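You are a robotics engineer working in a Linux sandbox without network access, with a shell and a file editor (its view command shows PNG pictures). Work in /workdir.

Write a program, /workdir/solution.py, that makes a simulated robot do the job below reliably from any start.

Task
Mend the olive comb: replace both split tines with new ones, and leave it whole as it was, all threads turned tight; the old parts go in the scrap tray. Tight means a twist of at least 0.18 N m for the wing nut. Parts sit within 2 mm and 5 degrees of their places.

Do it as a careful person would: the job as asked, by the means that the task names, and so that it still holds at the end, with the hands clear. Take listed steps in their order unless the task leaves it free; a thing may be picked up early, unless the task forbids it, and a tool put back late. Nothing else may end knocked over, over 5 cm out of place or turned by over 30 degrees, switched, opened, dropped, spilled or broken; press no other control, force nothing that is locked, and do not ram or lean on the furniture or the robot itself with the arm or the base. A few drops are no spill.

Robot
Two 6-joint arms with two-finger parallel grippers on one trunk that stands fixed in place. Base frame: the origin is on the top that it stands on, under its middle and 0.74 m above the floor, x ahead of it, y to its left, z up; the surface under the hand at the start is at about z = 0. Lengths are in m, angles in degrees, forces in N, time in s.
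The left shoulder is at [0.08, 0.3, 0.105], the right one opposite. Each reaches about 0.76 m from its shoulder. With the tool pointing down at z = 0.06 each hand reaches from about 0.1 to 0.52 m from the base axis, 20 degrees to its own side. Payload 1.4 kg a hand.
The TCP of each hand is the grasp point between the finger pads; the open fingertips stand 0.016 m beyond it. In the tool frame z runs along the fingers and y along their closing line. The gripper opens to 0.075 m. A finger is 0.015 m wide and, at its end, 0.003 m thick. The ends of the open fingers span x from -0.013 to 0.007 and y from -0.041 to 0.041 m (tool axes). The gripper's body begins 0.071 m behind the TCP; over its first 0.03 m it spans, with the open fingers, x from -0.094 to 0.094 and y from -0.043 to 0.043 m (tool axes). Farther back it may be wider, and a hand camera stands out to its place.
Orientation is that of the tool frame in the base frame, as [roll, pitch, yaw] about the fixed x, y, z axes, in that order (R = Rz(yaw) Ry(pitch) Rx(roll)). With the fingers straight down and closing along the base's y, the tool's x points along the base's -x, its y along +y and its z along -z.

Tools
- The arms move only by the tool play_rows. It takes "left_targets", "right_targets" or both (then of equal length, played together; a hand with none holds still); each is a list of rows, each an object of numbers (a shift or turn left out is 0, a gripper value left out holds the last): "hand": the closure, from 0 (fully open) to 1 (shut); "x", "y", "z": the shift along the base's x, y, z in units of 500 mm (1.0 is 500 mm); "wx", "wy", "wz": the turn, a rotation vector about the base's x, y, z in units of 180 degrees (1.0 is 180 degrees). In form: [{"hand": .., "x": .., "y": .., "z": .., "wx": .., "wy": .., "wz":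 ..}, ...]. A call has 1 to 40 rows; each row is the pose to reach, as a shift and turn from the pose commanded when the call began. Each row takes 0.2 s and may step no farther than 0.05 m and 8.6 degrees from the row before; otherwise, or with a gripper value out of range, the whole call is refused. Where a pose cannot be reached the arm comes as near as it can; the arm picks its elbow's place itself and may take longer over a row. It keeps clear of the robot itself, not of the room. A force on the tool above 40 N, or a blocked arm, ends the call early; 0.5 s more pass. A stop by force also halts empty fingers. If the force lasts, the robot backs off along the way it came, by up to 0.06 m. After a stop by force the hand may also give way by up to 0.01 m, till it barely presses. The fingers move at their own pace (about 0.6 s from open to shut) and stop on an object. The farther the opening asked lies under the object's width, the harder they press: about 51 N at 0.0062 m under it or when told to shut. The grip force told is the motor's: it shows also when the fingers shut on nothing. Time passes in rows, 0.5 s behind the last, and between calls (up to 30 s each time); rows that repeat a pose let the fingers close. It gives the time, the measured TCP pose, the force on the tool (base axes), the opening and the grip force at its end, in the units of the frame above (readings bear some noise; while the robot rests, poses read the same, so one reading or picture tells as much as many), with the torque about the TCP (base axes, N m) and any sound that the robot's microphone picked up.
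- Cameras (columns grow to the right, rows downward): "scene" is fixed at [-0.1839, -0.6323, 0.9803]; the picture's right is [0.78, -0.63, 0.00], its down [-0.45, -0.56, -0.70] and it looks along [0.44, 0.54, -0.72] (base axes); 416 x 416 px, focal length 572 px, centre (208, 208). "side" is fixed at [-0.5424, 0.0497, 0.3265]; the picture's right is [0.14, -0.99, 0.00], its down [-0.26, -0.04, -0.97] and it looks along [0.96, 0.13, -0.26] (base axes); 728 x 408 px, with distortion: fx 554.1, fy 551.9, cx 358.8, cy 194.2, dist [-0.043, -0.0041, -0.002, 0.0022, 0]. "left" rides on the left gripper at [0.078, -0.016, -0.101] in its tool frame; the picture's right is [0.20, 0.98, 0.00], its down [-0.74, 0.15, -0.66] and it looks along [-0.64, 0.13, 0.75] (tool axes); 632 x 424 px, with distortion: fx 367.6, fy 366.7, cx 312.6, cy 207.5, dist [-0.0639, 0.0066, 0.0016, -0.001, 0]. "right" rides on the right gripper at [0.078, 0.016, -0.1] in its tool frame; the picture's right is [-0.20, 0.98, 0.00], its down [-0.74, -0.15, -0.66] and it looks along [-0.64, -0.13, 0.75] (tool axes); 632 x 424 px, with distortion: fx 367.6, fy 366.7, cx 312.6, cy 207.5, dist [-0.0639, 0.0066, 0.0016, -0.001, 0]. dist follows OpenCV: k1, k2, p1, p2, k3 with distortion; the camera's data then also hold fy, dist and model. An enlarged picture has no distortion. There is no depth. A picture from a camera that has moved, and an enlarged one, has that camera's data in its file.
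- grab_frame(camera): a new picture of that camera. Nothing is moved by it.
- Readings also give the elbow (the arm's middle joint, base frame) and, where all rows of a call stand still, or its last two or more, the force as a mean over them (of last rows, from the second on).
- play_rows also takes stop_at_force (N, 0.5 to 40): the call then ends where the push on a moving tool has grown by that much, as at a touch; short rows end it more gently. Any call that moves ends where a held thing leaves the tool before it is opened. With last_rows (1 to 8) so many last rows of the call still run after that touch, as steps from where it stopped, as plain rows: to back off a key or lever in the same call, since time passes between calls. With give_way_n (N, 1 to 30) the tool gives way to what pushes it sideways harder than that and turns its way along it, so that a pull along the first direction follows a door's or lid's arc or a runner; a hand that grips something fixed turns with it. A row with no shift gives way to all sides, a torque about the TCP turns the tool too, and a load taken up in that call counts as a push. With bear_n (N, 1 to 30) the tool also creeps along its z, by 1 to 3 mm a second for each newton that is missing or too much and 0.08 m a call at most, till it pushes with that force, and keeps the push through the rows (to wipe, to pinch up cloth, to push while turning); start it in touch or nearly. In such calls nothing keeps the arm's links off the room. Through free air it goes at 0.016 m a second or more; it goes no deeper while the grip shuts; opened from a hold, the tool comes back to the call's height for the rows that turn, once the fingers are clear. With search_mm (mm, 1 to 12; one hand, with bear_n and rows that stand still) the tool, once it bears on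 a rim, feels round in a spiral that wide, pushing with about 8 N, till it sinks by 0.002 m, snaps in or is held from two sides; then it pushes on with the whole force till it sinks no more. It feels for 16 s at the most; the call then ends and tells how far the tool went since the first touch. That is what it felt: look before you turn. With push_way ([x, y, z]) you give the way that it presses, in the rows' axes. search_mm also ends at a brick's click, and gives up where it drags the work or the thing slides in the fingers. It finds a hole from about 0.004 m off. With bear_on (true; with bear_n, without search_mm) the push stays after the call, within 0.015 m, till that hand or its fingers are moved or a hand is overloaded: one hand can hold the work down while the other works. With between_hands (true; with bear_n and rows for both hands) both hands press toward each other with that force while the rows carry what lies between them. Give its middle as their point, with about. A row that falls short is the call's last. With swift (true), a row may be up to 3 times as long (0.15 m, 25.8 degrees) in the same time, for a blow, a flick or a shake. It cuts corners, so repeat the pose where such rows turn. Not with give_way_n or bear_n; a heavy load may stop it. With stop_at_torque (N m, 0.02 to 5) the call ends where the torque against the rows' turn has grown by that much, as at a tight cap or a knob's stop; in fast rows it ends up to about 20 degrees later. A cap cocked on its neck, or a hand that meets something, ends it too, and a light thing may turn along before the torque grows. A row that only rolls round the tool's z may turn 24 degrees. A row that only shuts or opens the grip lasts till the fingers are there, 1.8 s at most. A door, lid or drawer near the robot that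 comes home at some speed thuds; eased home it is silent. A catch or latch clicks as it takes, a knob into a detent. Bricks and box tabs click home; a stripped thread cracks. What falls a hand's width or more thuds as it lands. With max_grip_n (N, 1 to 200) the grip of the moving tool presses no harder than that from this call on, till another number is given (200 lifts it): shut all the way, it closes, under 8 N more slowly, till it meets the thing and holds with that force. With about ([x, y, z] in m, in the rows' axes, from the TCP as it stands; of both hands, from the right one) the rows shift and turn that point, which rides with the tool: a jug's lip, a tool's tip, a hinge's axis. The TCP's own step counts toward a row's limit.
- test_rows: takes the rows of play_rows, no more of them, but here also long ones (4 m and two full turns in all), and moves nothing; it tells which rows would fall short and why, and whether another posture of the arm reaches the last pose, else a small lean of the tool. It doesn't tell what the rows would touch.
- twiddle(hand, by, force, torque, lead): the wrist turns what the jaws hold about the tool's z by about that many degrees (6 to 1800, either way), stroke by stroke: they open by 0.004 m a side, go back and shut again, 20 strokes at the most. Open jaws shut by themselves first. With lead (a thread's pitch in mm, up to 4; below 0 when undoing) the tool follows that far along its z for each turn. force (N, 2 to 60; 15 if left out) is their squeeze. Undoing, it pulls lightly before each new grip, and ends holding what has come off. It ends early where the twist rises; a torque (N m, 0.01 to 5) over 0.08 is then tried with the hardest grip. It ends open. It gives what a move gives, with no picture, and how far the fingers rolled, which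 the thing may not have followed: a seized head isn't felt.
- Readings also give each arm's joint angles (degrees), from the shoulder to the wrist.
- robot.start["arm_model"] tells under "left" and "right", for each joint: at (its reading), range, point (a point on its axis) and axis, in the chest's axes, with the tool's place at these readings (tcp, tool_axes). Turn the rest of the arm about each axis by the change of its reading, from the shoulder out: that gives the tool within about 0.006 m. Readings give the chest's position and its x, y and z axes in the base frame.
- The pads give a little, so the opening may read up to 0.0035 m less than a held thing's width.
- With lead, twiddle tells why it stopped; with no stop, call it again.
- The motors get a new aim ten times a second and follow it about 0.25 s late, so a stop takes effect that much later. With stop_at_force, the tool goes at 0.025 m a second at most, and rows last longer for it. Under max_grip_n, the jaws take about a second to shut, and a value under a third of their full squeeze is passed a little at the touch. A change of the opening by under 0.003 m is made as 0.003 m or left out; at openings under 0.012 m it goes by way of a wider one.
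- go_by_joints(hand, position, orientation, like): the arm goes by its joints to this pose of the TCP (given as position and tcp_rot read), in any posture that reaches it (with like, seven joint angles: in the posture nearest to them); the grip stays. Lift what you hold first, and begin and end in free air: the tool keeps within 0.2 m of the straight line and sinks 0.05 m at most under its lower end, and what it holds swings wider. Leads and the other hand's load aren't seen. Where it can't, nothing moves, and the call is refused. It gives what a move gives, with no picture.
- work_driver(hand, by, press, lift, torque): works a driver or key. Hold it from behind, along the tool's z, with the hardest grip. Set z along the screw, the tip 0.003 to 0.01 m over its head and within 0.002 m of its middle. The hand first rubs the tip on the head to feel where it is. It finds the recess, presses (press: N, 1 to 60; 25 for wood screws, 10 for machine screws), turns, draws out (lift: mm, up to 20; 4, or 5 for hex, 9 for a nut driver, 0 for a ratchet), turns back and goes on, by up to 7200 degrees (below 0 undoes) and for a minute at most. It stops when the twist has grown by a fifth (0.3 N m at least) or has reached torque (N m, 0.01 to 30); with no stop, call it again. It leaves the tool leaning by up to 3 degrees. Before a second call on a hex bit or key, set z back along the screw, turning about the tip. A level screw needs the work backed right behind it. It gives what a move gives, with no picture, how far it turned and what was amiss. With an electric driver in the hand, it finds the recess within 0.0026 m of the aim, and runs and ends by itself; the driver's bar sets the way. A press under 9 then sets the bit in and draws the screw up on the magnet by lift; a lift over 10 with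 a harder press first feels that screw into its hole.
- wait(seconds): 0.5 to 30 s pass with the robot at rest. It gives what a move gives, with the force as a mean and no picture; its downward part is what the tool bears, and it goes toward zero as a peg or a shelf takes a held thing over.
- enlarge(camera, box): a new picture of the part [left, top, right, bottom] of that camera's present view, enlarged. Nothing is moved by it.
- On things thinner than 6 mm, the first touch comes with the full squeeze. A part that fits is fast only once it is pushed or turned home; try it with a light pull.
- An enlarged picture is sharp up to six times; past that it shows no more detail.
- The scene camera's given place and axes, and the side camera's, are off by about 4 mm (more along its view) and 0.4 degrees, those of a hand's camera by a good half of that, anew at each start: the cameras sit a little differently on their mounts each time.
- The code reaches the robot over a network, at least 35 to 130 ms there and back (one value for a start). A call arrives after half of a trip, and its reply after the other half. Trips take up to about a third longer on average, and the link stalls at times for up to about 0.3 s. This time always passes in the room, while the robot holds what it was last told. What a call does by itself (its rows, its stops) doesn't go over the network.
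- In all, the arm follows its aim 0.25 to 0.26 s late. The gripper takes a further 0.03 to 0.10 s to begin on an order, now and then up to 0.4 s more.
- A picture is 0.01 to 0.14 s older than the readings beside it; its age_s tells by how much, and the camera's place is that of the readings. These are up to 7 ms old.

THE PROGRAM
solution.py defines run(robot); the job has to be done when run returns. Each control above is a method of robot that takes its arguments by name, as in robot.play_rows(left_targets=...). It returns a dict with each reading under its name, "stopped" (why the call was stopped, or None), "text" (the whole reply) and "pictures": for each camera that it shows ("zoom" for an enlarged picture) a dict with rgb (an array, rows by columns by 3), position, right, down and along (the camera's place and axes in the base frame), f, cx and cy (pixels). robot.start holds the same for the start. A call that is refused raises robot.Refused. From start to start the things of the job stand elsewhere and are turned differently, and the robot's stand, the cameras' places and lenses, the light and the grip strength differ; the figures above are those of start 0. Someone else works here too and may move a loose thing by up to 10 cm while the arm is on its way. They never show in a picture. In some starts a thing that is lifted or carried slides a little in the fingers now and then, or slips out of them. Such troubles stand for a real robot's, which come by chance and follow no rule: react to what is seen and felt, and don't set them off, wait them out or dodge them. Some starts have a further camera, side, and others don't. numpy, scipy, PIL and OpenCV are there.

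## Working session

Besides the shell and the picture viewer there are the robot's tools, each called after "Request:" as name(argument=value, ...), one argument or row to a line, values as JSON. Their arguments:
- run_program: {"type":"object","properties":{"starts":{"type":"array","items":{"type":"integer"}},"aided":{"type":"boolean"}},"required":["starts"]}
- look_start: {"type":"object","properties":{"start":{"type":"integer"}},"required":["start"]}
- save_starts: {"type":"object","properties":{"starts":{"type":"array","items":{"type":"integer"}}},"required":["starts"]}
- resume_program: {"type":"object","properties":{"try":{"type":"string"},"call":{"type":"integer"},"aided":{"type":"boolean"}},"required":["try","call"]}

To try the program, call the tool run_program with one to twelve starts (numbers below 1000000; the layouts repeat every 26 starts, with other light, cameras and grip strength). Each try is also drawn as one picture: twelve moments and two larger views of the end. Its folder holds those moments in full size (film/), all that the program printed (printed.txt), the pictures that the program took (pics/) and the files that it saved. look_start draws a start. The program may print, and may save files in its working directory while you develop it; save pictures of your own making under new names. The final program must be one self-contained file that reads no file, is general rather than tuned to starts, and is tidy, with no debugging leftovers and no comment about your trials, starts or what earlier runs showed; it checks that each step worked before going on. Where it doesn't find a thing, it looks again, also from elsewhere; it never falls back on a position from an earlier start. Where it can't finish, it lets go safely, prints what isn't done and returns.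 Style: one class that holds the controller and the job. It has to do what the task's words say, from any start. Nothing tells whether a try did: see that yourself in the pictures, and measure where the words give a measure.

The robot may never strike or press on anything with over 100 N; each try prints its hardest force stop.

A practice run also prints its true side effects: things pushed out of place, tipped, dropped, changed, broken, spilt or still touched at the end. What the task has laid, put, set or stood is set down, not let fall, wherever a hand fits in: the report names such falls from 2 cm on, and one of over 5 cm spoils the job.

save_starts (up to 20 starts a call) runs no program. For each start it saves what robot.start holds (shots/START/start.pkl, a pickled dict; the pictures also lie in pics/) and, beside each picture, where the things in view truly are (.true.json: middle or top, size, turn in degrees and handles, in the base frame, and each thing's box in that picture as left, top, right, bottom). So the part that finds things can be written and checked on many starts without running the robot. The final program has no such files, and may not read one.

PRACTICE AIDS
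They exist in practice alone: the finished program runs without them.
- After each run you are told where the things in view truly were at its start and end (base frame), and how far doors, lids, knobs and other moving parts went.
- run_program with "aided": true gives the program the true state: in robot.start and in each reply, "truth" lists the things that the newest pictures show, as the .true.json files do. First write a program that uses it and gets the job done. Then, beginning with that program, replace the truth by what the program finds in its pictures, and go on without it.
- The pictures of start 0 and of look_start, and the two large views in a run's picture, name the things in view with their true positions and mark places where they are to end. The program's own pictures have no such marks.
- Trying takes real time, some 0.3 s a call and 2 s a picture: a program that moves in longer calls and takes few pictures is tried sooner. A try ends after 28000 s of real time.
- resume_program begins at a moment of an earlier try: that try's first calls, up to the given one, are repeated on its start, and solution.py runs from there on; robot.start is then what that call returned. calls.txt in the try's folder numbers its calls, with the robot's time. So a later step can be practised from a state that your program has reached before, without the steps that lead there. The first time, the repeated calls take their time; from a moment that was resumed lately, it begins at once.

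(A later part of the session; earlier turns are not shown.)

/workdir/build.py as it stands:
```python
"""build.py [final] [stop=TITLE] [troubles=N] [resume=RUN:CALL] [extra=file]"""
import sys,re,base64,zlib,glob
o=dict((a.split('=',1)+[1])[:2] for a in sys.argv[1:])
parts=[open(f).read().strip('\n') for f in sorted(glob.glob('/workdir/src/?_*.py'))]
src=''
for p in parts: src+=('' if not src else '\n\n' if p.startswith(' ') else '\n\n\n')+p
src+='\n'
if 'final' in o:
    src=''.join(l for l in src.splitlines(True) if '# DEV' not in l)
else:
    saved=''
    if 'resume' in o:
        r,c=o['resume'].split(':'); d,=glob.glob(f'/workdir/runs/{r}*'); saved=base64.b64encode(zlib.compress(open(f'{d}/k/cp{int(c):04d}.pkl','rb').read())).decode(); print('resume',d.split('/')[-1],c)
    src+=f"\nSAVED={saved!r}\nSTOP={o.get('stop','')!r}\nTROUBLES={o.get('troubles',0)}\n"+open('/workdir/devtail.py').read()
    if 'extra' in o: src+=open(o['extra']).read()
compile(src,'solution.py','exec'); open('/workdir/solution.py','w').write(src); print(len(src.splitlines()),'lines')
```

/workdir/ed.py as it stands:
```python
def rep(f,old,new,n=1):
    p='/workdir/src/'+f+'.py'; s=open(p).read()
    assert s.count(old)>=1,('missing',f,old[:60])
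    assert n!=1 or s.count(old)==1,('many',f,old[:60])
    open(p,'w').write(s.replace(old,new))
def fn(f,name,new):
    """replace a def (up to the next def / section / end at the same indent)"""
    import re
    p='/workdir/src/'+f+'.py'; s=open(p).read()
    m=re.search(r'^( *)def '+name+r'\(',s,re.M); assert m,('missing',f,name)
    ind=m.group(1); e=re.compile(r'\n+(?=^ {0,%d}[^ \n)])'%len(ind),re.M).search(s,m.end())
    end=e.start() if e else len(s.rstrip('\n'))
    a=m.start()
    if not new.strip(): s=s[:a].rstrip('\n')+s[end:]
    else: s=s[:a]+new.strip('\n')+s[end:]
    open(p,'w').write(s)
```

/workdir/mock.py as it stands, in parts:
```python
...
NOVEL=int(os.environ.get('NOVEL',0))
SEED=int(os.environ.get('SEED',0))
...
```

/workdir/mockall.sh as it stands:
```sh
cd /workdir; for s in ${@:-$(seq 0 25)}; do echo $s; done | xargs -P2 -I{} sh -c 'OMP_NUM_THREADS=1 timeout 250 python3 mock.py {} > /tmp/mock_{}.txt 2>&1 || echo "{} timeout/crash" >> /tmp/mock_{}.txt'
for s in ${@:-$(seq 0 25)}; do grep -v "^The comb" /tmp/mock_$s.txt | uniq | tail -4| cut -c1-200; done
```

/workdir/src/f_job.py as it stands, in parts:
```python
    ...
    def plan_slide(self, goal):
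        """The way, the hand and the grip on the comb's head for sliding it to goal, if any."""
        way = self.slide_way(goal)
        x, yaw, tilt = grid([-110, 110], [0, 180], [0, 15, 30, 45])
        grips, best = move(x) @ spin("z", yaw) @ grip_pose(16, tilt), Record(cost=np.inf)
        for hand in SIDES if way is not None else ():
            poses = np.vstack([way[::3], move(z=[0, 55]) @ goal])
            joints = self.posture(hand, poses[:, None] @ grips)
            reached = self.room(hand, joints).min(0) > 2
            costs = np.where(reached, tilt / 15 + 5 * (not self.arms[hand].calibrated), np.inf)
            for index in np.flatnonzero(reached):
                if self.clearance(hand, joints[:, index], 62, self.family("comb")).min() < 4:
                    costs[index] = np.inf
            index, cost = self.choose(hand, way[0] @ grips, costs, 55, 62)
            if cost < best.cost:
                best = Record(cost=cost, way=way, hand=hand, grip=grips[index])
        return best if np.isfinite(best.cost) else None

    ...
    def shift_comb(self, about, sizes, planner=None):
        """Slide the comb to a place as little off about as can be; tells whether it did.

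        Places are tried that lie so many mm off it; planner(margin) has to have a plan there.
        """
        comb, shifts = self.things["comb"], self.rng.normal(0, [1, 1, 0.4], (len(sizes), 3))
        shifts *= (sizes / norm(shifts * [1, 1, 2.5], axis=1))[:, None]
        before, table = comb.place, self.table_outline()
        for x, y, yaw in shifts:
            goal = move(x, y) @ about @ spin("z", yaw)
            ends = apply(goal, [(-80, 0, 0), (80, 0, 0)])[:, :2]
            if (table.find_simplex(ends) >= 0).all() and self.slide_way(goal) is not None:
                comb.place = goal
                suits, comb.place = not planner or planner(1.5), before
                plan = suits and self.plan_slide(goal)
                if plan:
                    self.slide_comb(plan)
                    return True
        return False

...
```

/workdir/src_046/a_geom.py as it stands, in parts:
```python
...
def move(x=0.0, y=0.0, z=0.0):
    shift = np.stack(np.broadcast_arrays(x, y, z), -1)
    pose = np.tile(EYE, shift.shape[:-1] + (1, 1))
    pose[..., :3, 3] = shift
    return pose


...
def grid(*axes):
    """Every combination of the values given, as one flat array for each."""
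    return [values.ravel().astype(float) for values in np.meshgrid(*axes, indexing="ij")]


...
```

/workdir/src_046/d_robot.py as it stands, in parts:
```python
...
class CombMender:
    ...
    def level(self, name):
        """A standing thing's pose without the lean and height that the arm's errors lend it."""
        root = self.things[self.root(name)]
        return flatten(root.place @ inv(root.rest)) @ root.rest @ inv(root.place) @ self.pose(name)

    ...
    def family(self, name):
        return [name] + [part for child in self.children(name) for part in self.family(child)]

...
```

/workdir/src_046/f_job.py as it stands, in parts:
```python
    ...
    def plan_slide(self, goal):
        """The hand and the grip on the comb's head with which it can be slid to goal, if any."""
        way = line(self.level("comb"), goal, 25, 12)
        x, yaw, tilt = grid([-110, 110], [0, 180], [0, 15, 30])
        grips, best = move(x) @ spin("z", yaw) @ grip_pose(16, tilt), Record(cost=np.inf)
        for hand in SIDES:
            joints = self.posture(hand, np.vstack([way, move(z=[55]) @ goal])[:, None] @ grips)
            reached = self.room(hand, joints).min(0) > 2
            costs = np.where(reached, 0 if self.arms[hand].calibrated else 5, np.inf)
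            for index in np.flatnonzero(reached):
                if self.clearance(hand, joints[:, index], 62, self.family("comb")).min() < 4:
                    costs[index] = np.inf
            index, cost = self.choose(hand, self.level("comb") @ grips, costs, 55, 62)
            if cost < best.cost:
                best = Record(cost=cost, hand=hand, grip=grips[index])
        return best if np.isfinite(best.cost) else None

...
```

```bash
cd /workdir && python3 - <<'E'
from ed import *
rep('f_job','grid([-110, 110], [0, 180], [0, 15, 30, 45])','grid([-113, 113], [0, 180], [0, 7, 14, 21, 30])')
rep('f_job','''costs = np.where(reached, tilt / 15 + 5 * (not self.arms[hand].calibrated), np.inf)''','''costs = np.where(reached, 0 if self.arms[hand].calibrated else 5, np.inf)''')
rep('f_job','''self.family("comb")).min() < 4:''','''self.family("comb")).min() < 3:''')
rep('f_job','''        for x, y, yaw in shifts:
            goal = move(x, y) @ about''','''        for x, y, yaw in shifts if self.plan_slide(self.level("comb")) else ():
            goal = move(x, y) @ about''')
E
cat > novel.sh <<'E'
cd /workdir
for seed in $@; do NOVEL=1 SEED=$seed bash mockall.sh > /tmp/novel$seed.txt 2>&1; grep -i "TROUBLE:.* \(sim\|FAILED\)\|crash\|LIMIT\|Not done\|^[0-9].*TROUBLE" /tmp/novel$seed.txt | cut -c1-220; echo seed $seed done, $(grep -c slide /tmp/novel$seed.txt) with slides; done
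E
bash novel.sh 4 5
```

```text
seed 4 done, 13 with slides
Still running in the background as job /tmp/bash_jobs.1000/bf9d0a8cbdd8 (pid 10626).
```

```bash
cd /workdir && cat /tmp/bash_jobs.1000/bf9d0a8cbdd8/stdout; cat /tmp/novel4.txt /tmp/novel5.txt | grep -o "^[0-9]* \|slide\[[^]]*\][lr][-0-9]*/[0-9]*\|relay\|GROWN[0-9]*\|CLIP[^ ]*\|cpu [0-9]*" | tr -d '\n' | sed 's/  */ /g; s/cpu \([0-9]*\)/ c\1|/g' | cut -c1-3000; (bash novel.sh 6 7 8 > /tmp/novel_more.txt 2>&1 &)
```

```text
seed 4 done, 13 with slides
seed 5 done, 13 with slides
0  c161|  c192| slide[-13. 12. 2.]l-116/159 c243|  c164| slide[-10. -20. 5.]l-114/180slide[-36. 31. -1.]r117/150relay5 slide[9. 8. 4.]l116/159 c176|  c287| slide[11. -9. 3.]l114/180 c188|  c159| slide[ 16. -17. 3.]l116/159 c3410|  c1811| slide[ 9. -2. -5.]l-116/159 c2412| slide[-44. 23. 9.]l117/150slide[ 44. -23. -9.]l117/150 c513|  c1514| slide[ 11. -10. -1.]l-114/166 c2015|  c1816|  c2017|  c1818| slide[-13. 10. -3.]l114/180GROWN6 c2419| slide[ 43. 16. -10.]l-114/166slide[-43. -16. 10.]r114/18020  c1821|  c1822|  c1423| slide[45. 6. 2.]l-116/159slide[-45. -6. -2.]l-116/159 c824| slide[ 8. -12. -2.]l114/180 c1525| slide[ 27. -11. 6.]l116/159slide[-27. 11. -6.]l116/159 c30|  c181|  c202| slide[-11. 9. 3.]l-116/159 c183|  c164|  c185| slide[-13. -34. 12.]l116/159slide[ 13. 34. -12.]r116/159 c626| slide[-6. 5. -6.]l-117/150 c467| slide[47. -6. 5.]l114/180slide[-47. 6. -5.]l114/180 c608|  c149|  c1510|  c1511| slide[ 12. -12. -2.]l-116/159 c2912| slide[-60. -2. -41.]l116/159slide[60. 2. 41.]l117/150 c5613|  c1614| slide[-3. 3. 7.]l-114/166 c2115| slide[ 13. 20. -14.]l-114/166 c6116|  c1617| slide[20. -0. 5.]l116/159 c3218|  c1419|  c1820|  c1721| slide[22. 4. -2.]l-114/180 c3022|  c1623| slide[ 1. -22. 2.]l-114/166slide[ 6. -15. 3.]l-116/15924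 slide[ 5. -10. 4.]l114/180 c1525| slide[ 34. -21. 3.]l116/159slide[-34. 21. -3.]l117/150 c4|
```

```bash
cd /workdir && while ! grep -q "seed 8 done" /tmp/novel_more.txt; do sleep 10; done; cat /tmp/novel_more.txt
```

```text
Still running in the background as job /tmp/bash_jobs.1000/d2cd0c3581d3 (pid 11131).
```

```bash
cat /tmp/novel_more.txt
```

```text
seed 6 done, 15 with slides
   LIMIT take off the first nut -1.2 [ 0.67 56.14 26.77 87.6  -0.37 -3.65]
   LIMIT run down the first nut -0.8 [ 0.13 55.93 27.18 87.6  -1.35  5.76]
   LIMIT run down the first nut -0.3 [  1.24  55.73  27.68  87.6    0.67 -13.53]
seed 7 done, 10 with slides
seed 8 done, 15 with slides
```

```bash
cd /workdir && grep -l "slide comb" runs/03[6-9]_*/log.txt runs/04*/log.txt | sed 's/.*start\([0-9]*\).*/\1/' | awk '{print $1%26}' | sort -n | uniq -c | tr '\n' ';'; rm -rf src_047 && cp -r src src_047; python3 build.py troubles=25
```

```text
      3 2;      1 5;      3 7;      3 8;      1 9;      3 10;      3 11;      3 12;      5 14;      1 16;      2 17;      2 18;      1 19;      1 21;      2 23;      1 25;2569 lines
```

Request:
run_program(
  starts=[626,630,631,632,633,634,635,636,638,641,642,647],
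)

```text
start 626: the program ran to its end; ended at 799 s after 604 calls; force stops 0; side effects: none; picture: runs/047_start626/film.png
truly, at the start (base frame, m): olive comb middle [0.416, -0.003, 0.026], turned -94.0 degrees; tine middle [0.425, 0.115, 0.058], turned -94.0 degrees; tine middle [0.275, 0.165, 0.054], turned -90.0 degrees; tine middle [0.421, 0.067, 0.058], turned -94.0 degrees; tine middle [0.419, 0.043, 0.058], turned -94.0 degrees; tine middle [0.275, 0.115, 0.054], turned -90.0 degrees; tine middle [0.416, -0.005, 0.058], turned -94.0 degrees; keeper bar middle [0.42, 0.055, 0.036], turned -94.0 degrees; wing nut middle [0.428, 0.159, 0.053], turned -94.0 degrees; wing nut middle [0.412, -0.05, 0.053], turned -94.0 degrees; split tine middle [0.423, 0.091, 0.058], turned -94.0 degrees; split tine middle [0.417, 0.019, 0.058], turned -94.0 degrees; scrap tray top [0.193, -0.506, 0.004], turned -97.0 degrees; leaflet middle [0.598, -0.147, 0.133], turned -96.0 degrees; scrap tray middle [0.193, -0.506, 0.014], turned -97.0 degrees
truly, at the end (base frame, m): olive comb middle [0.383, -0.021, 0.026], turned -100.0 degrees; tine middle [0.404, 0.096, 0.058], turned -99.0 degrees; tine middle [0.387, 0.001, 0.058], turned -70.0 degrees; tine middle [0.396, 0.048, 0.058], turned -100.0 degrees; tine middle [0.391, 0.025, 0.058], turned -100.0 degrees; tine middle [0.4, 0.072, 0.058], turned -25.0 degrees; tine middle [0.383, -0.022, 0.058], turned -100.0 degrees; keeper bar middle [0.167, 0.028, 0.006], turned -92.0 degrees; wing nut middle [0.314, 0.014, 0.011], turned -57.0 degrees; wing nut middle [0.259, -0.058, 0.011], turned -131.0 degrees; split tine middle [0.202, -0.486, 0.01], turned 92.0 degrees; split tine middle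 [0.186, -0.534, 0.01], turned 98.0 degrees; scrap tray top [0.193, -0.506, 0.004], turned -97.0 degrees; scrap tray middle [0.193, -0.506, 0.014], turned -97.0 degrees
Trouble: the bar is held up on its way down
Trouble: the bar is held up on its way down
Trouble: the bar is held up on its way down
Trouble: the left hand cannot get into place
Trouble: the bar is held up on its way down
Trouble: the bar is held up on its way down
Trouble: the bar is held up on its way down
Trouble: the bar is held up on its way down
Trouble: the bar is held up on its way down
Not done: fit the bar, and all that follows.

start 630: the program ran to its end; ended at 878 s after 615 calls; force stops 0; side effects: none; picture: runs/047_start630/film.png
truly, at the start (base frame, m): olive comb middle [0.403, -0.051, 0.026], turned -21.0 degrees; tine middle [0.293, -0.009, 0.058], turned -21.0 degrees; tine middle [0.135, -0.025, 0.054], turned 0.0 degrees; tine middle [0.338, -0.026, 0.058], turned -21.0 degrees; tine middle [0.36, -0.035, 0.058], turned -21.0 degrees; tine middle [0.185, -0.025, 0.054], turned 0.0 degrees; tine middle [0.405, -0.052, 0.058], turned -21.0 degrees; keeper bar middle [0.349, -0.03, 0.036], turned -21.0 degrees; wing nut middle [0.251, 0.008, 0.053], turned -21.0 degrees; wing nut middle [0.447, -0.068, 0.053], turned -21.0 degrees; split tine middle [0.316, -0.017, 0.058], turned -21.0 degrees; split tine middle [0.383, -0.043, 0.058], turned -21.0 degrees; scrap tray top [0.717, -0.124, 0.004], turned 1.0 degrees; leaflet middle [0.584, 0.258, 0.133], turned 2.0 degrees; scrap tray middle [0.717, -0.124, 0.014], turned 1.0 degrees
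truly, at the end (base frame, m): olive comb middle [0.394, -0.059, 0.026], turned -19.0 degrees; tine middle [0.283, -0.02, 0.058], turned -20.0 degrees; tine middle [0.374, -0.052, 0.058], turned -2.0 degrees; tine middle [0.328, -0.036, 0.058], turned -19.0 degrees; tine middle [0.351, -0.044, 0.058], turned -27.0 degrees; tine middle [0.305, -0.028, 0.058], turned 11.0 degrees; tine middle [0.396, -0.06, 0.058], turned -22.0 degrees; keeper bar middle [0.34, -0.04, 0.036], turned -19.0 degrees; wing nut middle [0.24, -0.006, 0.053], turned 148.0 degrees; wing nut middle [0.438, -0.074, 0.052], turned -5.0 degrees; split tine middle [0.73, -0.193, 0.013], turned 95.0 degrees; split tine middle [0.72, -0.162, 0.01], turned 144.0 degrees; scrap tray top [0.717, -0.124, 0.004], turned 1.0 degrees; leaflet middle [0.584, 0.258, 0.133], turned 2.0 degrees
Trouble: the tine 2 is not where it was
Perhaps not scrapped: split tine 2 cannot be seen anywhere.
The comb is mended.

start 631: the program ran to its end; ended at 920 s after 621 calls; force stops 0; side effects: none; picture: runs/047_start631/film.png
truly, at the start (base frame, m): olive comb middle [0.236, 0.238, 0.026], turned -120.0 degrees; tine middle [0.295, 0.34, 0.058], turned -120.0 degrees; tine middle [0.225, 0.615, 0.054], turned -90.0 degrees; tine middle [0.271, 0.299, 0.058], turned -120.0 degrees; tine middle [0.259, 0.278, 0.058], turned -120.0 degrees; tine middle [0.225, 0.565, 0.054], turned -90.0 degrees; tine middle [0.235, 0.236, 0.058], turned -120.0 degrees; keeper bar middle [0.265, 0.288, 0.036], turned -120.0 degrees; wing nut middle [0.318, 0.379, 0.053], turned -120.0 degrees; wing nut middle [0.212, 0.197, 0.053], turned -120.0 degrees; split tine middle [0.283, 0.319, 0.058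], turned -120.0 degrees; split tine middle [0.247, 0.257, 0.058], turned -120.0 degrees; scrap tray top [0.193, -0.039, 0.004], turned -91.0 degrees; leaflet middle [0.526, 0.344, 0.133], turned -93.0 degrees; scrap tray middle [0.193, -0.039, 0.014], turned -91.0 degrees
truly, at the end (base frame, m): olive comb middle [0.253, 0.215, 0.026], turned -116.0 degrees; tine middle [0.306, 0.321, 0.058], turned -116.0 degrees; tine middle [0.295, 0.299, 0.058], turned 169.0 degrees; tine middle [0.285, 0.278, 0.058], turned -118.0 degrees; tine middle [0.274, 0.256, 0.058], turned -116.0 degrees; tine middle [0.263, 0.235, 0.058], turned -174.0 degrees; tine middle [0.253, 0.213, 0.058], turned -122.0 degrees; keeper bar middle [0.279, 0.268, 0.036], turned -116.0 degrees; wing nut middle [0.326, 0.361, 0.053], turned -82.0 degrees; wing nut middle [0.233, 0.173, 0.053], turned -1.0 degrees; split tine middle [0.16, -0.016, 0.01], turned -73.0 degrees; split tine middle [0.184, -0.04, 0.01], turned -45.0 degrees; scrap tray top [0.193, -0.039, 0.004], turned -91.0 degrees; scrap tray middle [0.193, -0.039, 0.014], turned -91.0 degrees
The comb is mended.

start 632: the program ran to its end; ended at 432 s after 259 calls; force stops 0; side effects: comb split is still touched; comb scrap is still touched; picture: runs/047_start632/film.png
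truly, at the start (base frame, m): olive comb middle [0.363, 0.114, 0.026], turned -154.0 degrees; tine middle [0.469, 0.165, 0.058], turned -154.0 degrees; tine middle [0.594, 0.417, 0.054], turned -135.0 degrees; tine middle [0.426, 0.144, 0.058], turned -154.0 degrees; tine middle [0.404, 0.134, 0.058], turned -154.0 degrees; tine middle [0.559, 0.382, 0.054], turned -135.0 degrees; tine middle [0.361, 0.113, 0.058], turned -154.0 degrees; keeper bar middle [0.415, 0.139, 0.036], turned -154.0 degrees; wing nut middle [0.51, 0.185, 0.053], turned -154.0 degrees; wing nut middle [0.32, 0.094, 0.053], turned -154.0 degrees; split tine middle [0.447, 0.155, 0.058], turned -154.0 degrees; split tine middle [0.382, 0.124, 0.058], turned -154.0 degrees; scrap tray top [0.195, -0.143, 0.004], turned -129.0 degrees; scrap tray middle [0.195, -0.143, 0.014], turned -129.0 degrees; leaflet middle [0.609, 0.044, 0.133], turned -141.0 degrees
truly, at the end (base frame, m): olive comb middle [0.344, 0.125, 0.026], turned -143.0 degrees; tine middle [0.438, 0.195, 0.058], turned -143.0 degrees; tine middle [0.594, 0.417, 0.054], turned -135.0 degrees; tine middle [0.4, 0.167, 0.058], turned -144.0 degrees; tine middle [0.381, 0.152, 0.058], turned -143.0 degrees; tine middle [0.559, 0.382, 0.054], turned -135.0 degrees; tine middle [0.342, 0.124, 0.058], turned -143.0 degrees; keeper bar middle [0.155, 0.161, 0.006], turned 63.0 degrees; wing nut middle [0.319, 0.227, 0.011], turned -140.0 degrees; wing nut middle [0.389, 0.29, 0.011], turned 157.0 degrees; split tine middle [0.188, -0.145, 0.019], turned 73.0 degrees; split tine middle [0.361, 0.138, 0.058], turned -143.0 degrees; scrap tray top [0.195, -0.143, 0.004], turned -129.0 degrees; scrap tray middle [0.195, -0.143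, 0.014], turned -129.0 degrees
Trouble: the left arm comes too near the robot's body
Trouble: it found no way there; nothing moved
Trouble: the left arm comes too near the robot's body
Trouble: it found no way there; nothing moved
Trouble: the left arm comes too near the robot's body
Trouble: it found no way there; nothing moved
Trouble: the left arm comes too near the robot's body
Trouble: it found no way there; nothing moved
Trouble: the left arm comes too near the robot's body
Not done: scrap split tine 2, and all that follows.
Trouble: it found no way there; nothing moved
Trouble: the left arm comes too near the robot's body
Trouble: it found no way there; nothing moved
Trouble: the left arm comes too near the robot's body
Trouble: it found no way there; nothing moved
Trouble: the left arm comes too near the robot's body
Trouble: it found no way there; nothing moved
Trouble: the left arm comes too near the robot's body
Trouble: it found no way there; nothing moved

start 633: the program ran to its end; ended at 833 s after 595 calls; force stops 0; side effects: none; picture: runs/047_start633/film.png
truly, at the start (base frame, m): olive comb middle [0.318, 0.173, 0.026], turned -164.0 degrees; tine middle [0.431, 0.206, 0.058], turned -164.0 degrees; tine middle [0.594, 0.417, 0.054], turned -135.0 degrees; tine middle [0.385, 0.192, 0.058], turned -164.0 degrees; tine middle [0.362, 0.186, 0.058], turned -164.0 degrees; tine middle [0.559, 0.382, 0.054], turned -135.0 degrees; tine middle [0.316, 0.172, 0.058], turned -164.0 degrees; keeper bar middle [0.374, 0.189, 0.036], turned -164.0 degrees; wing nut middle [0.475, 0.219, 0.053], turned -164.0 degrees; wing nut middle [0.273, 0.159, 0.053], turned -164.0 degrees; split tine middle [0.408, 0.199, 0.058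], turned -164.0 degrees; split tine middle [0.339, 0.179, 0.058], turned -164.0 degrees; scrap tray top [0.208, -0.138, 0.004], turned -173.0 degrees; scrap tray middle [0.208, -0.138, 0.014], turned -173.0 degrees; leaflet middle [0.684, 0.036, 0.133], turned -137.0 degrees
truly, at the end (base frame, m): olive comb middle [0.319, 0.197, 0.026], turned -172.0 degrees; tine middle [0.436, 0.213, 0.058], turned -172.0 degrees; tine middle [0.412, 0.21, 0.058], turned 126.0 degrees; tine middle [0.388, 0.206, 0.058], turned -171.0 degrees; tine middle [0.365, 0.203, 0.058], turned -172.0 degrees; tine middle [0.341, 0.2, 0.058], turned 128.0 degrees; tine middle [0.317, 0.196, 0.058], turned -178.0 degrees; keeper bar middle [0.377, 0.205, 0.036], turned -172.0 degrees; wing nut middle [0.48, 0.219, 0.053], turned 26.0 degrees; wing nut middle [0.272, 0.19, 0.053], turned 126.0 degrees; split tine middle [0.197, -0.11, 0.01], turned -55.0 degrees; split tine middle [0.202, -0.139, 0.01], turned 117.0 degrees; scrap tray top [0.208, -0.138, 0.004], turned -173.0 degrees; scrap tray middle [0.208, -0.138, 0.014], turned -173.0 degrees
The comb is mended.

start 634: the program ran to its end; ended at 926 s after 616 calls; force stops 0; side effects: none; picture: runs/047_start634/film.png
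truly, at the start (base frame, m): olive comb middle [0.387, 0.225, 0.026], turned -160.0 degrees; tine middle [0.498, 0.267, 0.058], turned -160.0 degrees; tine middle [0.594, 0.417, 0.054], turned -135.0 degrees; tine middle [0.453, 0.25, 0.058], turned -160.0 degrees; tine middle [0.43, 0.241, 0.058], turned -160.0 degrees; tine middle [0.559, 0.382, 0.054], turned -135.0 degrees; tine middle [0.385, 0.225, 0.058], turned -160.0 degrees; keeper bar middle [0.442, 0.246, 0.036], turned -160.0 degrees; wing nut middle [0.54, 0.282, 0.053], turned -160.0 degrees; wing nut middle [0.343, 0.209, 0.053], turned -160.0 degrees; split tine middle [0.475, 0.258, 0.058], turned -160.0 degrees; split tine middle [0.408, 0.233, 0.058], turned -160.0 degrees; scrap tray top [0.178, -0.053, 0.004], turned -98.0 degrees; scrap tray middle [0.178, -0.053, 0.014], turned -98.0 degrees; leaflet middle [0.526, -0.047, 0.133], turned -138.0 degrees
truly, at the end (base frame, m): olive comb middle [0.392, 0.233, 0.026], turned -159.0 degrees; tine middle [0.502, 0.275, 0.058], turned -174.0 degrees; tine middle [0.479, 0.266, 0.058], turned 131.0 degrees; tine middle [0.457, 0.258, 0.058], turned -175.0 degrees; tine middle [0.435, 0.249, 0.058], turned -162.0 degrees; tine middle [0.412, 0.241, 0.058], turned 155.0 degrees; tine middle [0.39, 0.232, 0.058], turned -174.0 degrees; keeper bar middle [0.446, 0.254, 0.036], turned -159.0 degrees; wing nut middle [0.544, 0.292, 0.053], turned -9.0 degrees; wing nut middle [0.348, 0.216, 0.052], turned 124.0 degrees; split tine middle [0.171, -0.055, 0.01], turned 111.0 degrees; split tine middle [0.211, -0.06, 0.01], turned 126.0 degrees; scrap tray top [0.179, -0.054, 0.004], turned -98.0 degrees; scrap tray middle [0.179, -0.054, 0.014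], turned -98.0 degrees; leaflet middle [0.526, -0.047, 0.133], turned -138.0 degrees
Trouble: the left arm fell short: stopped in row 7 (left hand): the held thing left the tool; the commanded pose is now the measured one
Trouble: the left arm fell short: stopped in row 6 (left hand): the held thing left the tool; the commanded pose is now the measured one
The comb is mended.

start 635: the program ran to its end; ended at 1011 s after 695 calls; force stops 0; side effects: none; picture: runs/047_start635/film.png
truly, at the start (base frame, m): olive comb middle [0.242, 0.003, 0.026], turned -74.0 degrees; tine middle [0.209, 0.116, 0.058], turned -74.0 degrees; tine middle [0.275, 0.265, 0.054], turned -90.0 degrees; tine middle [0.222, 0.07, 0.058], turned -74.0 degrees; tine middle [0.229, 0.047, 0.058], turned -74.0 degrees; tine middle [0.275, 0.215, 0.054], turned -90.0 degrees; tine middle [0.243, 0.001, 0.058], turned -74.0 degrees; keeper bar middle [0.226, 0.059, 0.036], turned -74.0 degrees; wing nut middle [0.196, 0.16, 0.053], turned -74.0 degrees; wing nut middle [0.255, -0.042, 0.053], turned -74.0 degrees; split tine middle [0.215, 0.093, 0.058], turned -74.0 degrees; split tine middle [0.236, 0.024, 0.058], turned -74.0 degrees; scrap tray top [0.324, -0.366, 0.004], turned -59.0 degrees; scrap tray middle [0.324, -0.366, 0.014], turned -59.0 degrees; leaflet middle [0.609, -0.01, 0.133], turned -91.0 degrees
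truly, at the end (base frame, m): olive comb middle [0.223, -0.003, 0.026], turned -72.0 degrees; tine middle [0.186, 0.109, 0.058], turned -73.0 degrees; tine middle [0.194, 0.086, 0.058], turned -72.0 degrees; tine middle [0.201, 0.063, 0.058], turned -71.0 degrees; tine middle [0.209, 0.04, 0.058], turned -70.0 degrees; tine middle [0.216, 0.018, 0.058], turned -67.0 degrees; tine middle [0.224, -0.005, 0.058], turned -84.0 degrees; keeper bar middle [0.205, 0.052, 0.036], turned -72.0 degrees; wing nut middle [0.172, 0.152, 0.053], turned 77.0 degrees; wing nut middle [0.238, -0.048, 0.052], turned -99.0 degrees; split tine middle [0.347, -0.37, 0.01], turned -4.0 degrees; split tine middle [0.305, -0.356, 0.01], turned 144.0 degrees; scrap tray top [0.324, -0.366, 0.004], turned -59.0 degrees; scrap tray middle [0.324, -0.366, 0.014], turned -59.0 degrees
The comb is mended.

start 636: the program ran to its end; ended at 879 s after 611 calls; force stops 0; side effects: none; picture: runs/047_start636/film.png
truly, at the start (base frame, m): olive comb middle [0.386, 0.262, 0.026], turned -162.0 degrees; tine middle [0.499, 0.297, 0.058], turned -162.0 degrees; tine middle [0.594, 0.417, 0.054], turned -135.0 degrees; tine middle [0.453, 0.283, 0.058], turned -162.0 degrees; tine middle [0.43, 0.276, 0.058], turned -162.0 degrees; tine middle [0.559, 0.382, 0.054], turned -135.0 degrees; tine middle [0.384, 0.261, 0.058], turned -162.0 degrees; keeper bar middle [0.442, 0.279, 0.036], turned -162.0 degrees; wing nut middle [0.542, 0.311, 0.053], turned -162.0 degrees; wing nut middle [0.342, 0.247, 0.053], turned -162.0 degrees; split tine middle [0.476, 0.29, 0.058], turned -162.0 degrees; split tine middle [0.407, 0.268, 0.058], turned -162.0 degrees; scrap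 tray top [0.27, -0.064, 0.004], turned -104.0 degrees; scrap tray middle [0.27, -0.064, 0.014], turned -104.0 degrees; leaflet middle [0.639, 0.031, 0.133], turned -132.0 degrees
truly, at the end (base frame, m): olive comb middle [0.385, 0.268, 0.026], turned -161.0 degrees; tine middle [0.497, 0.306, 0.058], turned -177.0 degrees; tine middle [0.474, 0.298, 0.058], turned 153.0 degrees; tine middle [0.451, 0.29, 0.058], turned -161.0 degrees; tine middle [0.429, 0.283, 0.058], turned -157.0 degrees; tine middle [0.406, 0.275, 0.058], turned 154.0 degrees; tine middle [0.383, 0.267, 0.058], turned -167.0 degrees; keeper bar middle [0.44, 0.286, 0.036], turned -161.0 degrees; wing nut middle [0.539, 0.32, 0.053], turned 24.0 degrees; wing nut middle [0.34, 0.252, 0.053], turned -159.0 degrees; split tine middle [0.279, -0.076, 0.01], turned -97.0 degrees; split tine middle [0.275, -0.053, 0.01], turned -87.0 degrees; scrap tray top [0.27, -0.064, 0.004], turned -104.0 degrees; scrap tray middle [0.27, -0.064, 0.014], turned -104.0 degrees
The comb is mended.

start 638: the program ran to its end; ended at 945 s after 673 calls; force stops 0; side effects: none; picture: runs/047_start638/film.png
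truly, at the start (base frame, m): olive comb middle [0.448, 0.104, 0.026], turned -9.0 degrees; tine middle [0.332, 0.122, 0.058], turned -9.0 degrees; tine middle [0.235, -0.025, 0.054], turned 0.0 degrees; tine middle [0.379, 0.115, 0.058], turned -9.0 degrees; tine middle [0.403, 0.111, 0.058], turned -9.0 degrees; tine middle [0.285, -0.025, 0.054], turned 0.0 degrees; tine middle [0.45, 0.104, 0.058], turned -9.0 degrees; keeper bar middle [0.391, 0.113, 0.036], turned -9.0 degrees; wing nut middle [0.287, 0.129, 0.053], turned -9.0 degrees; wing nut middle [0.495, 0.097, 0.053], turned -9.0 degrees; split tine middle [0.355, 0.119, 0.058], turned -9.0 degrees; split tine middle [0.426, 0.108, 0.058], turned -9.0 degrees; scrap tray top [0.746, -0.133, 0.004], turned 30.0 degrees; leaflet middle [0.569, 0.288, 0.133], turned -5.0 degrees; scrap tray middle [0.746, -0.133, 0.014], turned 30.0 degrees
truly, at the end (base frame, m): olive comb middle [0.433, 0.127, 0.026], turned 0.0 degrees; tine middle [0.315, 0.127, 0.058], turned 0.0 degrees; tine middle [0.411, 0.127, 0.058], turned -31.0 degrees; tine middle [0.363, 0.127, 0.058], turned 2.0 degrees; tine middle [0.387, 0.127, 0.058], turned 1.0 degrees; tine middle [0.339, 0.127, 0.058], turned -15.0 degrees; tine middle [0.435, 0.127, 0.058], turned -3.0 degrees; keeper bar middle [0.375, 0.127, 0.036], turned 1.0 degrees; wing nut middle [0.27, 0.127, 0.053], turned 56.0 degrees; wing nut middle [0.48, 0.127, 0.053], turned -23.0 degrees; split tine middle [0.702, -0.11, 0.01], turned 162.0 degrees; split tine middle [0.769, -0.168, 0.01], turned 80.0 degrees; scrap tray top [0.746, -0.133, 0.004], turned 30.0 degrees; leaflet middle [0.569, 0.288, 0.133], turned -5.0 degrees
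The comb is mended.

start 641: the program ran to its end; ended at 893 s after 610 calls; force stops 0; side effects: none; picture: runs/047_start641/film.png
truly, at the start (base frame, m): olive comb middle [0.306, 0.222, 0.026], turned -172.0 degrees; tine middle [0.423, 0.238, 0.058], turned -172.0 degrees; tine middle [0.559, 0.382, 0.054], turned -135.0 degrees; tine middle [0.375, 0.232, 0.058], turned -172.0 degrees; tine middle [0.351, 0.228, 0.058], turned -172.0 degrees; tine middle [0.523, 0.346, 0.054], turned -135.0 degrees; tine middle [0.304, 0.221, 0.058], turned -172.0 degrees; keeper bar middle [0.363, 0.23, 0.036], turned -172.0 degrees; wing nut middle [0.467, 0.245, 0.053], turned -172.0 degrees; wing nut middle [0.259, 0.215, 0.053], turned -172.0 degrees; split tine middle [0.399, 0.235, 0.058], turned -172.0 degrees; split tine middle [0.328, 0.225, 0.058], turned -172.0 degrees; scrap tray top [0.204, -0.19, 0.004], turned -152.0 degrees; scrap tray middle [0.204, -0.19, 0.014], turned -152.0 degrees; leaflet middle [0.595, 0.072, 0.133], turned -139.0 degrees
truly, at the end (base frame, m): olive comb middle [0.318, 0.207, 0.026], turned -168.0 degrees; tine middle [0.433, 0.232, 0.058], turned -165.0 degrees; tine middle [0.409, 0.227, 0.058], turned 130.0 degrees; tine middle [0.386, 0.222, 0.058], turned -170.0 degrees; tine middle [0.362, 0.217, 0.058], turned -167.0 degrees; tine middle [0.339, 0.212, 0.058], turned 133.0 degrees; tine middle [0.316, 0.207, 0.058], turned -168.0 degrees; keeper bar middle [0.374, 0.219, 0.036], turned -168.0 degrees; wing nut middle [0.477, 0.241, 0.053], turned -65.0 degrees; wing nut middle [0.272, 0.197, 0.052], turned 130.0 degrees; split tine middle [0.192, -0.158, 0.01], turned 108.0 degrees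; split tine middle [0.242, -0.219, 0.01], turned -28.0 degrees; scrap tray top [0.204, -0.191, 0.004], turned -152.0 degrees; scrap tray middle [0.204, -0.191, 0.014], turned -152.0 degrees; leaflet middle [0.595, 0.072, 0.133], turned -139.0 degrees
The comb is mended.

start 642: the program ran to its end; ended at 893 s after 602 calls; force stops 0; side effects: none; picture: runs/047_start642/film.png
truly, at the start (base frame, m): olive comb middle [0.28, 0.275, 0.026], turned -61.0 degrees; tine middle [0.223, 0.378, 0.058], turned -61.0 degrees; tine middle [0.594, 0.417, 0.054], turned -135.0 degrees; tine middle [0.246, 0.336, 0.058], turned -61.0 degrees; tine middle [0.258, 0.315, 0.058], turned -61.0 degrees; tine middle [0.559, 0.382, 0.054], turned -135.0 degrees; tine middle [0.281, 0.273, 0.058], turned -61.0 degrees; keeper bar middle [0.252, 0.326, 0.036], turned -61.0 degrees; wing nut middle [0.201, 0.418, 0.053], turned -61.0 degrees; wing nut middle [0.302, 0.234, 0.053], turned -61.0 degrees; split tine middle [0.235, 0.357, 0.058], turned -61.0 degrees; split tine middle [0.269, 0.294, 0.058], turned -61.0 degrees; scrap tray top [0.157, -0.08, 0.004], turned -109.0 degrees; scrap tray middle [0.157, -0.08, 0.014], turned -109.0 degrees; leaflet middle [0.497, -0.068, 0.133], turned -136.0 degrees
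truly, at the end (base frame, m): olive comb middle [0.272, 0.275, 0.026], turned -64.0 degrees; tine middle [0.22, 0.381, 0.058], turned -61.0 degrees; tine middle [0.263, 0.295, 0.058], turned -137.0 degrees; tine middle [0.242, 0.338, 0.058], turned -63.0 degrees; tine middle [0.252, 0.316, 0.058], turned -64.0 degrees; tine middle [0.231, 0.359, 0.058], turned -19.0 degrees; tine middle [0.273, 0.273, 0.058], turned -64.0 degrees; keeper bar middle [0.247, 0.327, 0.036], turned -64.0 degrees; wing nut middle [0.2, 0.421, 0.053], turned 105.0 degrees; wing nut middle [0.293, 0.233, 0.053], turned -13.0 degrees; split tine middle [0.161, -0.101, 0.01], turned 164.0 degrees; split tine middle [0.187, -0.095, 0.01], turned -26.0 degrees; scrap tray top [0.157, -0.08, 0.004], turned -109.0 degrees; scrap tray middle [0.157, -0.08, 0.014], turned -109.0 degrees; leaflet middle [0.497, -0.068, 0.133], turned -136.0 degrees
The comb is mended.

start 647: the program ran to its end; ended at 971 s after 675 calls; force stops 0; side effects: none; picture: runs/047_start647/film.png
truly, at the start (base frame, m): olive comb middle [0.267, 0.014, 0.026], turned -38.0 degrees; tine middle [0.174, 0.086, 0.058], turned -38.0 degrees; tine middle [0.275, 0.265, 0.054], turned -90.0 degrees; tine middle [0.212, 0.057, 0.058], turned -38.0 degrees; tine middle [0.231, 0.042, 0.058], turned -38.0 degrees; tine middle [0.275, 0.215, 0.054], turned -90.0 degrees; tine middle [0.269, 0.013, 0.058], turned -38.0 degrees; keeper bar middle [0.221, 0.049, 0.036], turned -38.0 degrees; wing nut middle [0.138, 0.114, 0.053], turned -38.0 degrees; wing nut middle [0.304, -0.015, 0.053], turned -38.0 degrees; split tine middle [0.193, 0.071, 0.058], turned -38.0 degrees; split tine middle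 [0.25, 0.027, 0.058], turned -38.0 degrees; scrap tray top [0.296, -0.385, 0.004], turned -82.0 degrees; scrap tray middle [0.296, -0.385, 0.014], turned -82.0 degrees; leaflet middle [0.558, -0.052, 0.133], turned -93.0 degrees
truly, at the end (base frame, m): olive comb middle [0.262, 0.013, 0.026], turned -49.0 degrees; tine middle [0.185, 0.103, 0.058], turned -35.0 degrees; tine middle [0.201, 0.084, 0.058], turned 146.0 degrees; tine middle [0.217, 0.066, 0.058], turned -37.0 degrees; tine middle [0.232, 0.048, 0.058], turned -40.0 degrees; tine middle [0.248, 0.03, 0.058], turned 124.0 degrees; tine middle [0.264, 0.012, 0.058], turned -55.0 degrees; keeper bar middle [0.224, 0.057, 0.036], turned -50.0 degrees; wing nut middle [0.156, 0.136, 0.053], turned -56.0 degrees; wing nut middle [0.293, -0.023, 0.053], turned 2.0 degrees; split tine middle [0.333, -0.392, 0.01], turned -27.0 degrees; split tine middle [0.304, -0.377, 0.01], turned 119.0 degrees; scrap tray top [0.296, -0.385, 0.004], turned -82.0 degrees; scrap tray middle [0.296, -0.385, 0.014], turned -82.0 degrees
Trouble: the comb turns with the second nut
Trouble: the right arm comes too near the robot's body
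The comb is mended.
```

```bash
cd /workdir; sed -n '/===== fit the bar/,$p' runs/047_start626/log.txt | cut -c1-150 | head -60
```

```text
326 494 ===== fit the bar cpu 57
326 494 pick bar left cost 9.0 rank 5
328 497 match left bar q 0.05 n 240 [ 0.7 -4.4  0.1 -0.1 -0.  -1.3] False
328 497 match left bar q 0.70 n 169 [ -9.4 -46.4   1.3  -0.   -0.1  -0.2] True
328 497 match left bar q 0.70 n 169 [-0.4  0.1  0.4  0.   0.   0. ] False
328 497 match left bar q 0.69 n 160 [-0.4  0.1  0.4  0.  -0.   0. ] False
330 498 match left bar q 0.50 n 241 [-2.2 -7.   1.8 -0.1 -0.3  0.3] False
330 498 match left bar q 0.63 n 244 [10.1 -6.9  1.8  0.  -0.2  0.4] True
330 498 match left bar q 0.61 n 227 [-0.4 -0.   0.4  0.  -0.   0. ] False
330 498 match left bar q 0.65 n 257 [-0.3 -0.   0.3  0.  -0.   0. ] False
332 500 match left bar q 0.65 n 240 [ 0.5 -0.2  1.7  0.  -0.3 -0. ] False
332 500 match left bar q 0.63 n 219 [-0.4 -0.   0.4  0.  -0.   0. ] False
332 500 match left bar q 0.67 n 255 [-0.3 -0.   0.4  0.  -0.1 -0. ] False
338 506 closed on bar 33.7
340 508 closed on bar 33.7
340 508 put bar lean 0 cost 0.0
342 512 match left bar q 0.51 n 259 [-0.2 -0.3 -0.2  0.2  1.8  0. ] False
342 512 match left bar q 0.51 n 260 [ 0.1 -0.2 -0.3  0.2  1.9  0. ] True
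343 512 match left comb q 0.84 n 30 [ 0.   0.7 -0.   0.  -0.  -0.1] False
345 514 match left comb q 0.76 n 312 [ 0.6 -0.4 -1.  -0.4 -0.5 -0.2] False
347 516 match left bar q 0.51 n 259 [-0.4 -0.   0.2 -0.  -0.3 -0.1] False
347 516 match left bar q 0.51 n 260 [-0.3 -0.1  0.1 -0.2 -0.2 -0. ] True
348 517 closed on bar 33.7
350 519 match left bar q 0.52 n 259 [-0.4 -0.1  0.2 -0.2  0.  -0. ] False
350 519 match left bar q 0.51 n 260 [ 0.1  0.  -0.  -0.1  0.1  0. ] True
351 519 match left comb q 0.84 n 32 [-0.   0.9 -0.   0.   0.   0.1] False
351 519 hover [-0.9 -0.6 -4.7 -0.9 -1.  -5.9]
353 521 match left comb q 0.84 n 32 [-0.   0.9 -0.   0.   0.   0. ] False
353 521 hover [-0.6 -1.2 -1.1 -0.6 -1.2 -1.3]
354 524 TROUBLE RuntimeError: the bar is held up on its way down ['insist', 'fit', 'slip_on', 'hover']
355 524 closed on bar 33.7
356 526 put bar lean 0 cost 1.5
358 529 match left bar q 0.48 n 263 [0.  0.  0.2 0.1 1.2 0.1] False
358 529 match left bar q 0.46 n 256 [ 4.   0.4 -0.7  0.5  2.5  0.6] True
360 531 closed on bar 33.7
364 536 pick bar left cost 9.1 rank 5
366 537 match left bar q 0.65 n 243 [ 1.2 -0.8  0.9  0.  -0.1 -0.1] False
366 537 match left bar q 0.63 n 221 [-0.2 -0.   0.2  0.  -0.  -0. ] False
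366 537 match left bar q 0.66 n 259 [-0.2 -0.   0.2  0.  -0.   0. ] False
368 540 closed on bar 33.7
370 542 closed on bar 33.7
370 542 put bar lean 0 cost 0.0
372 545 match left bar q 0.49 n 255 [ 1.2 -1.9 -1.   0.5 -0.5  0.7] False
372 545 match left bar q 0.43 n 251 [ 6.3 -0.7 -4.6  0.4 -1.9  0.2] True
373 545 match left comb q 0.00 n 0 [ 0.  0.  0. -0.  0.  0.] False
375 547 match left comb q 0.72 n 421 [ 0.3  0.4 -1.6 -0.4 -0.4 -0.3] False
377 549 match left bar q 0.52 n 262 [ 0.  -0.2  0.2  0.1  0.2  0.1] False
377 549 match left bar q 0.52 n 262 [ 0.1 -0.2  0.3  0.1  0.3  0.1] True
378 550 closed on bar 33.7
380 552 match left bar q 0.52 n 260 [-0.1  0.   0.  -0.1 -0.  -0.1] False
380 552 match left bar q 0.52 n 259 [-0.1 -0.   0.  -0.1 -0.  -0.1] True
381 552 match left comb q 0.00 n 0 [ 0.  0.  0.  0. -0. -0.] False
381 552 hover [-0.   0.8 -2.4 -0.   0.3 -3.1]
382 555 TROUBLE RuntimeError: the bar is held up on its way down ['insist', 'fit', 'slip_on', 'hover']
383 556 closed on bar 33.7
384 557 put bar lean 0 cost 1.7
386 560 match left bar q 0.47 n 259 [-0.4 -0.1  0.4  0.1  0.7  0. ] False
386 560 match left bar q 0.47 n 260 [-0.7 -0.1  0.6 -0.   0.8  0. ] True
387 561 closed on bar 33.7
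391 565 pick bar left cost 9.7 rank 5
```

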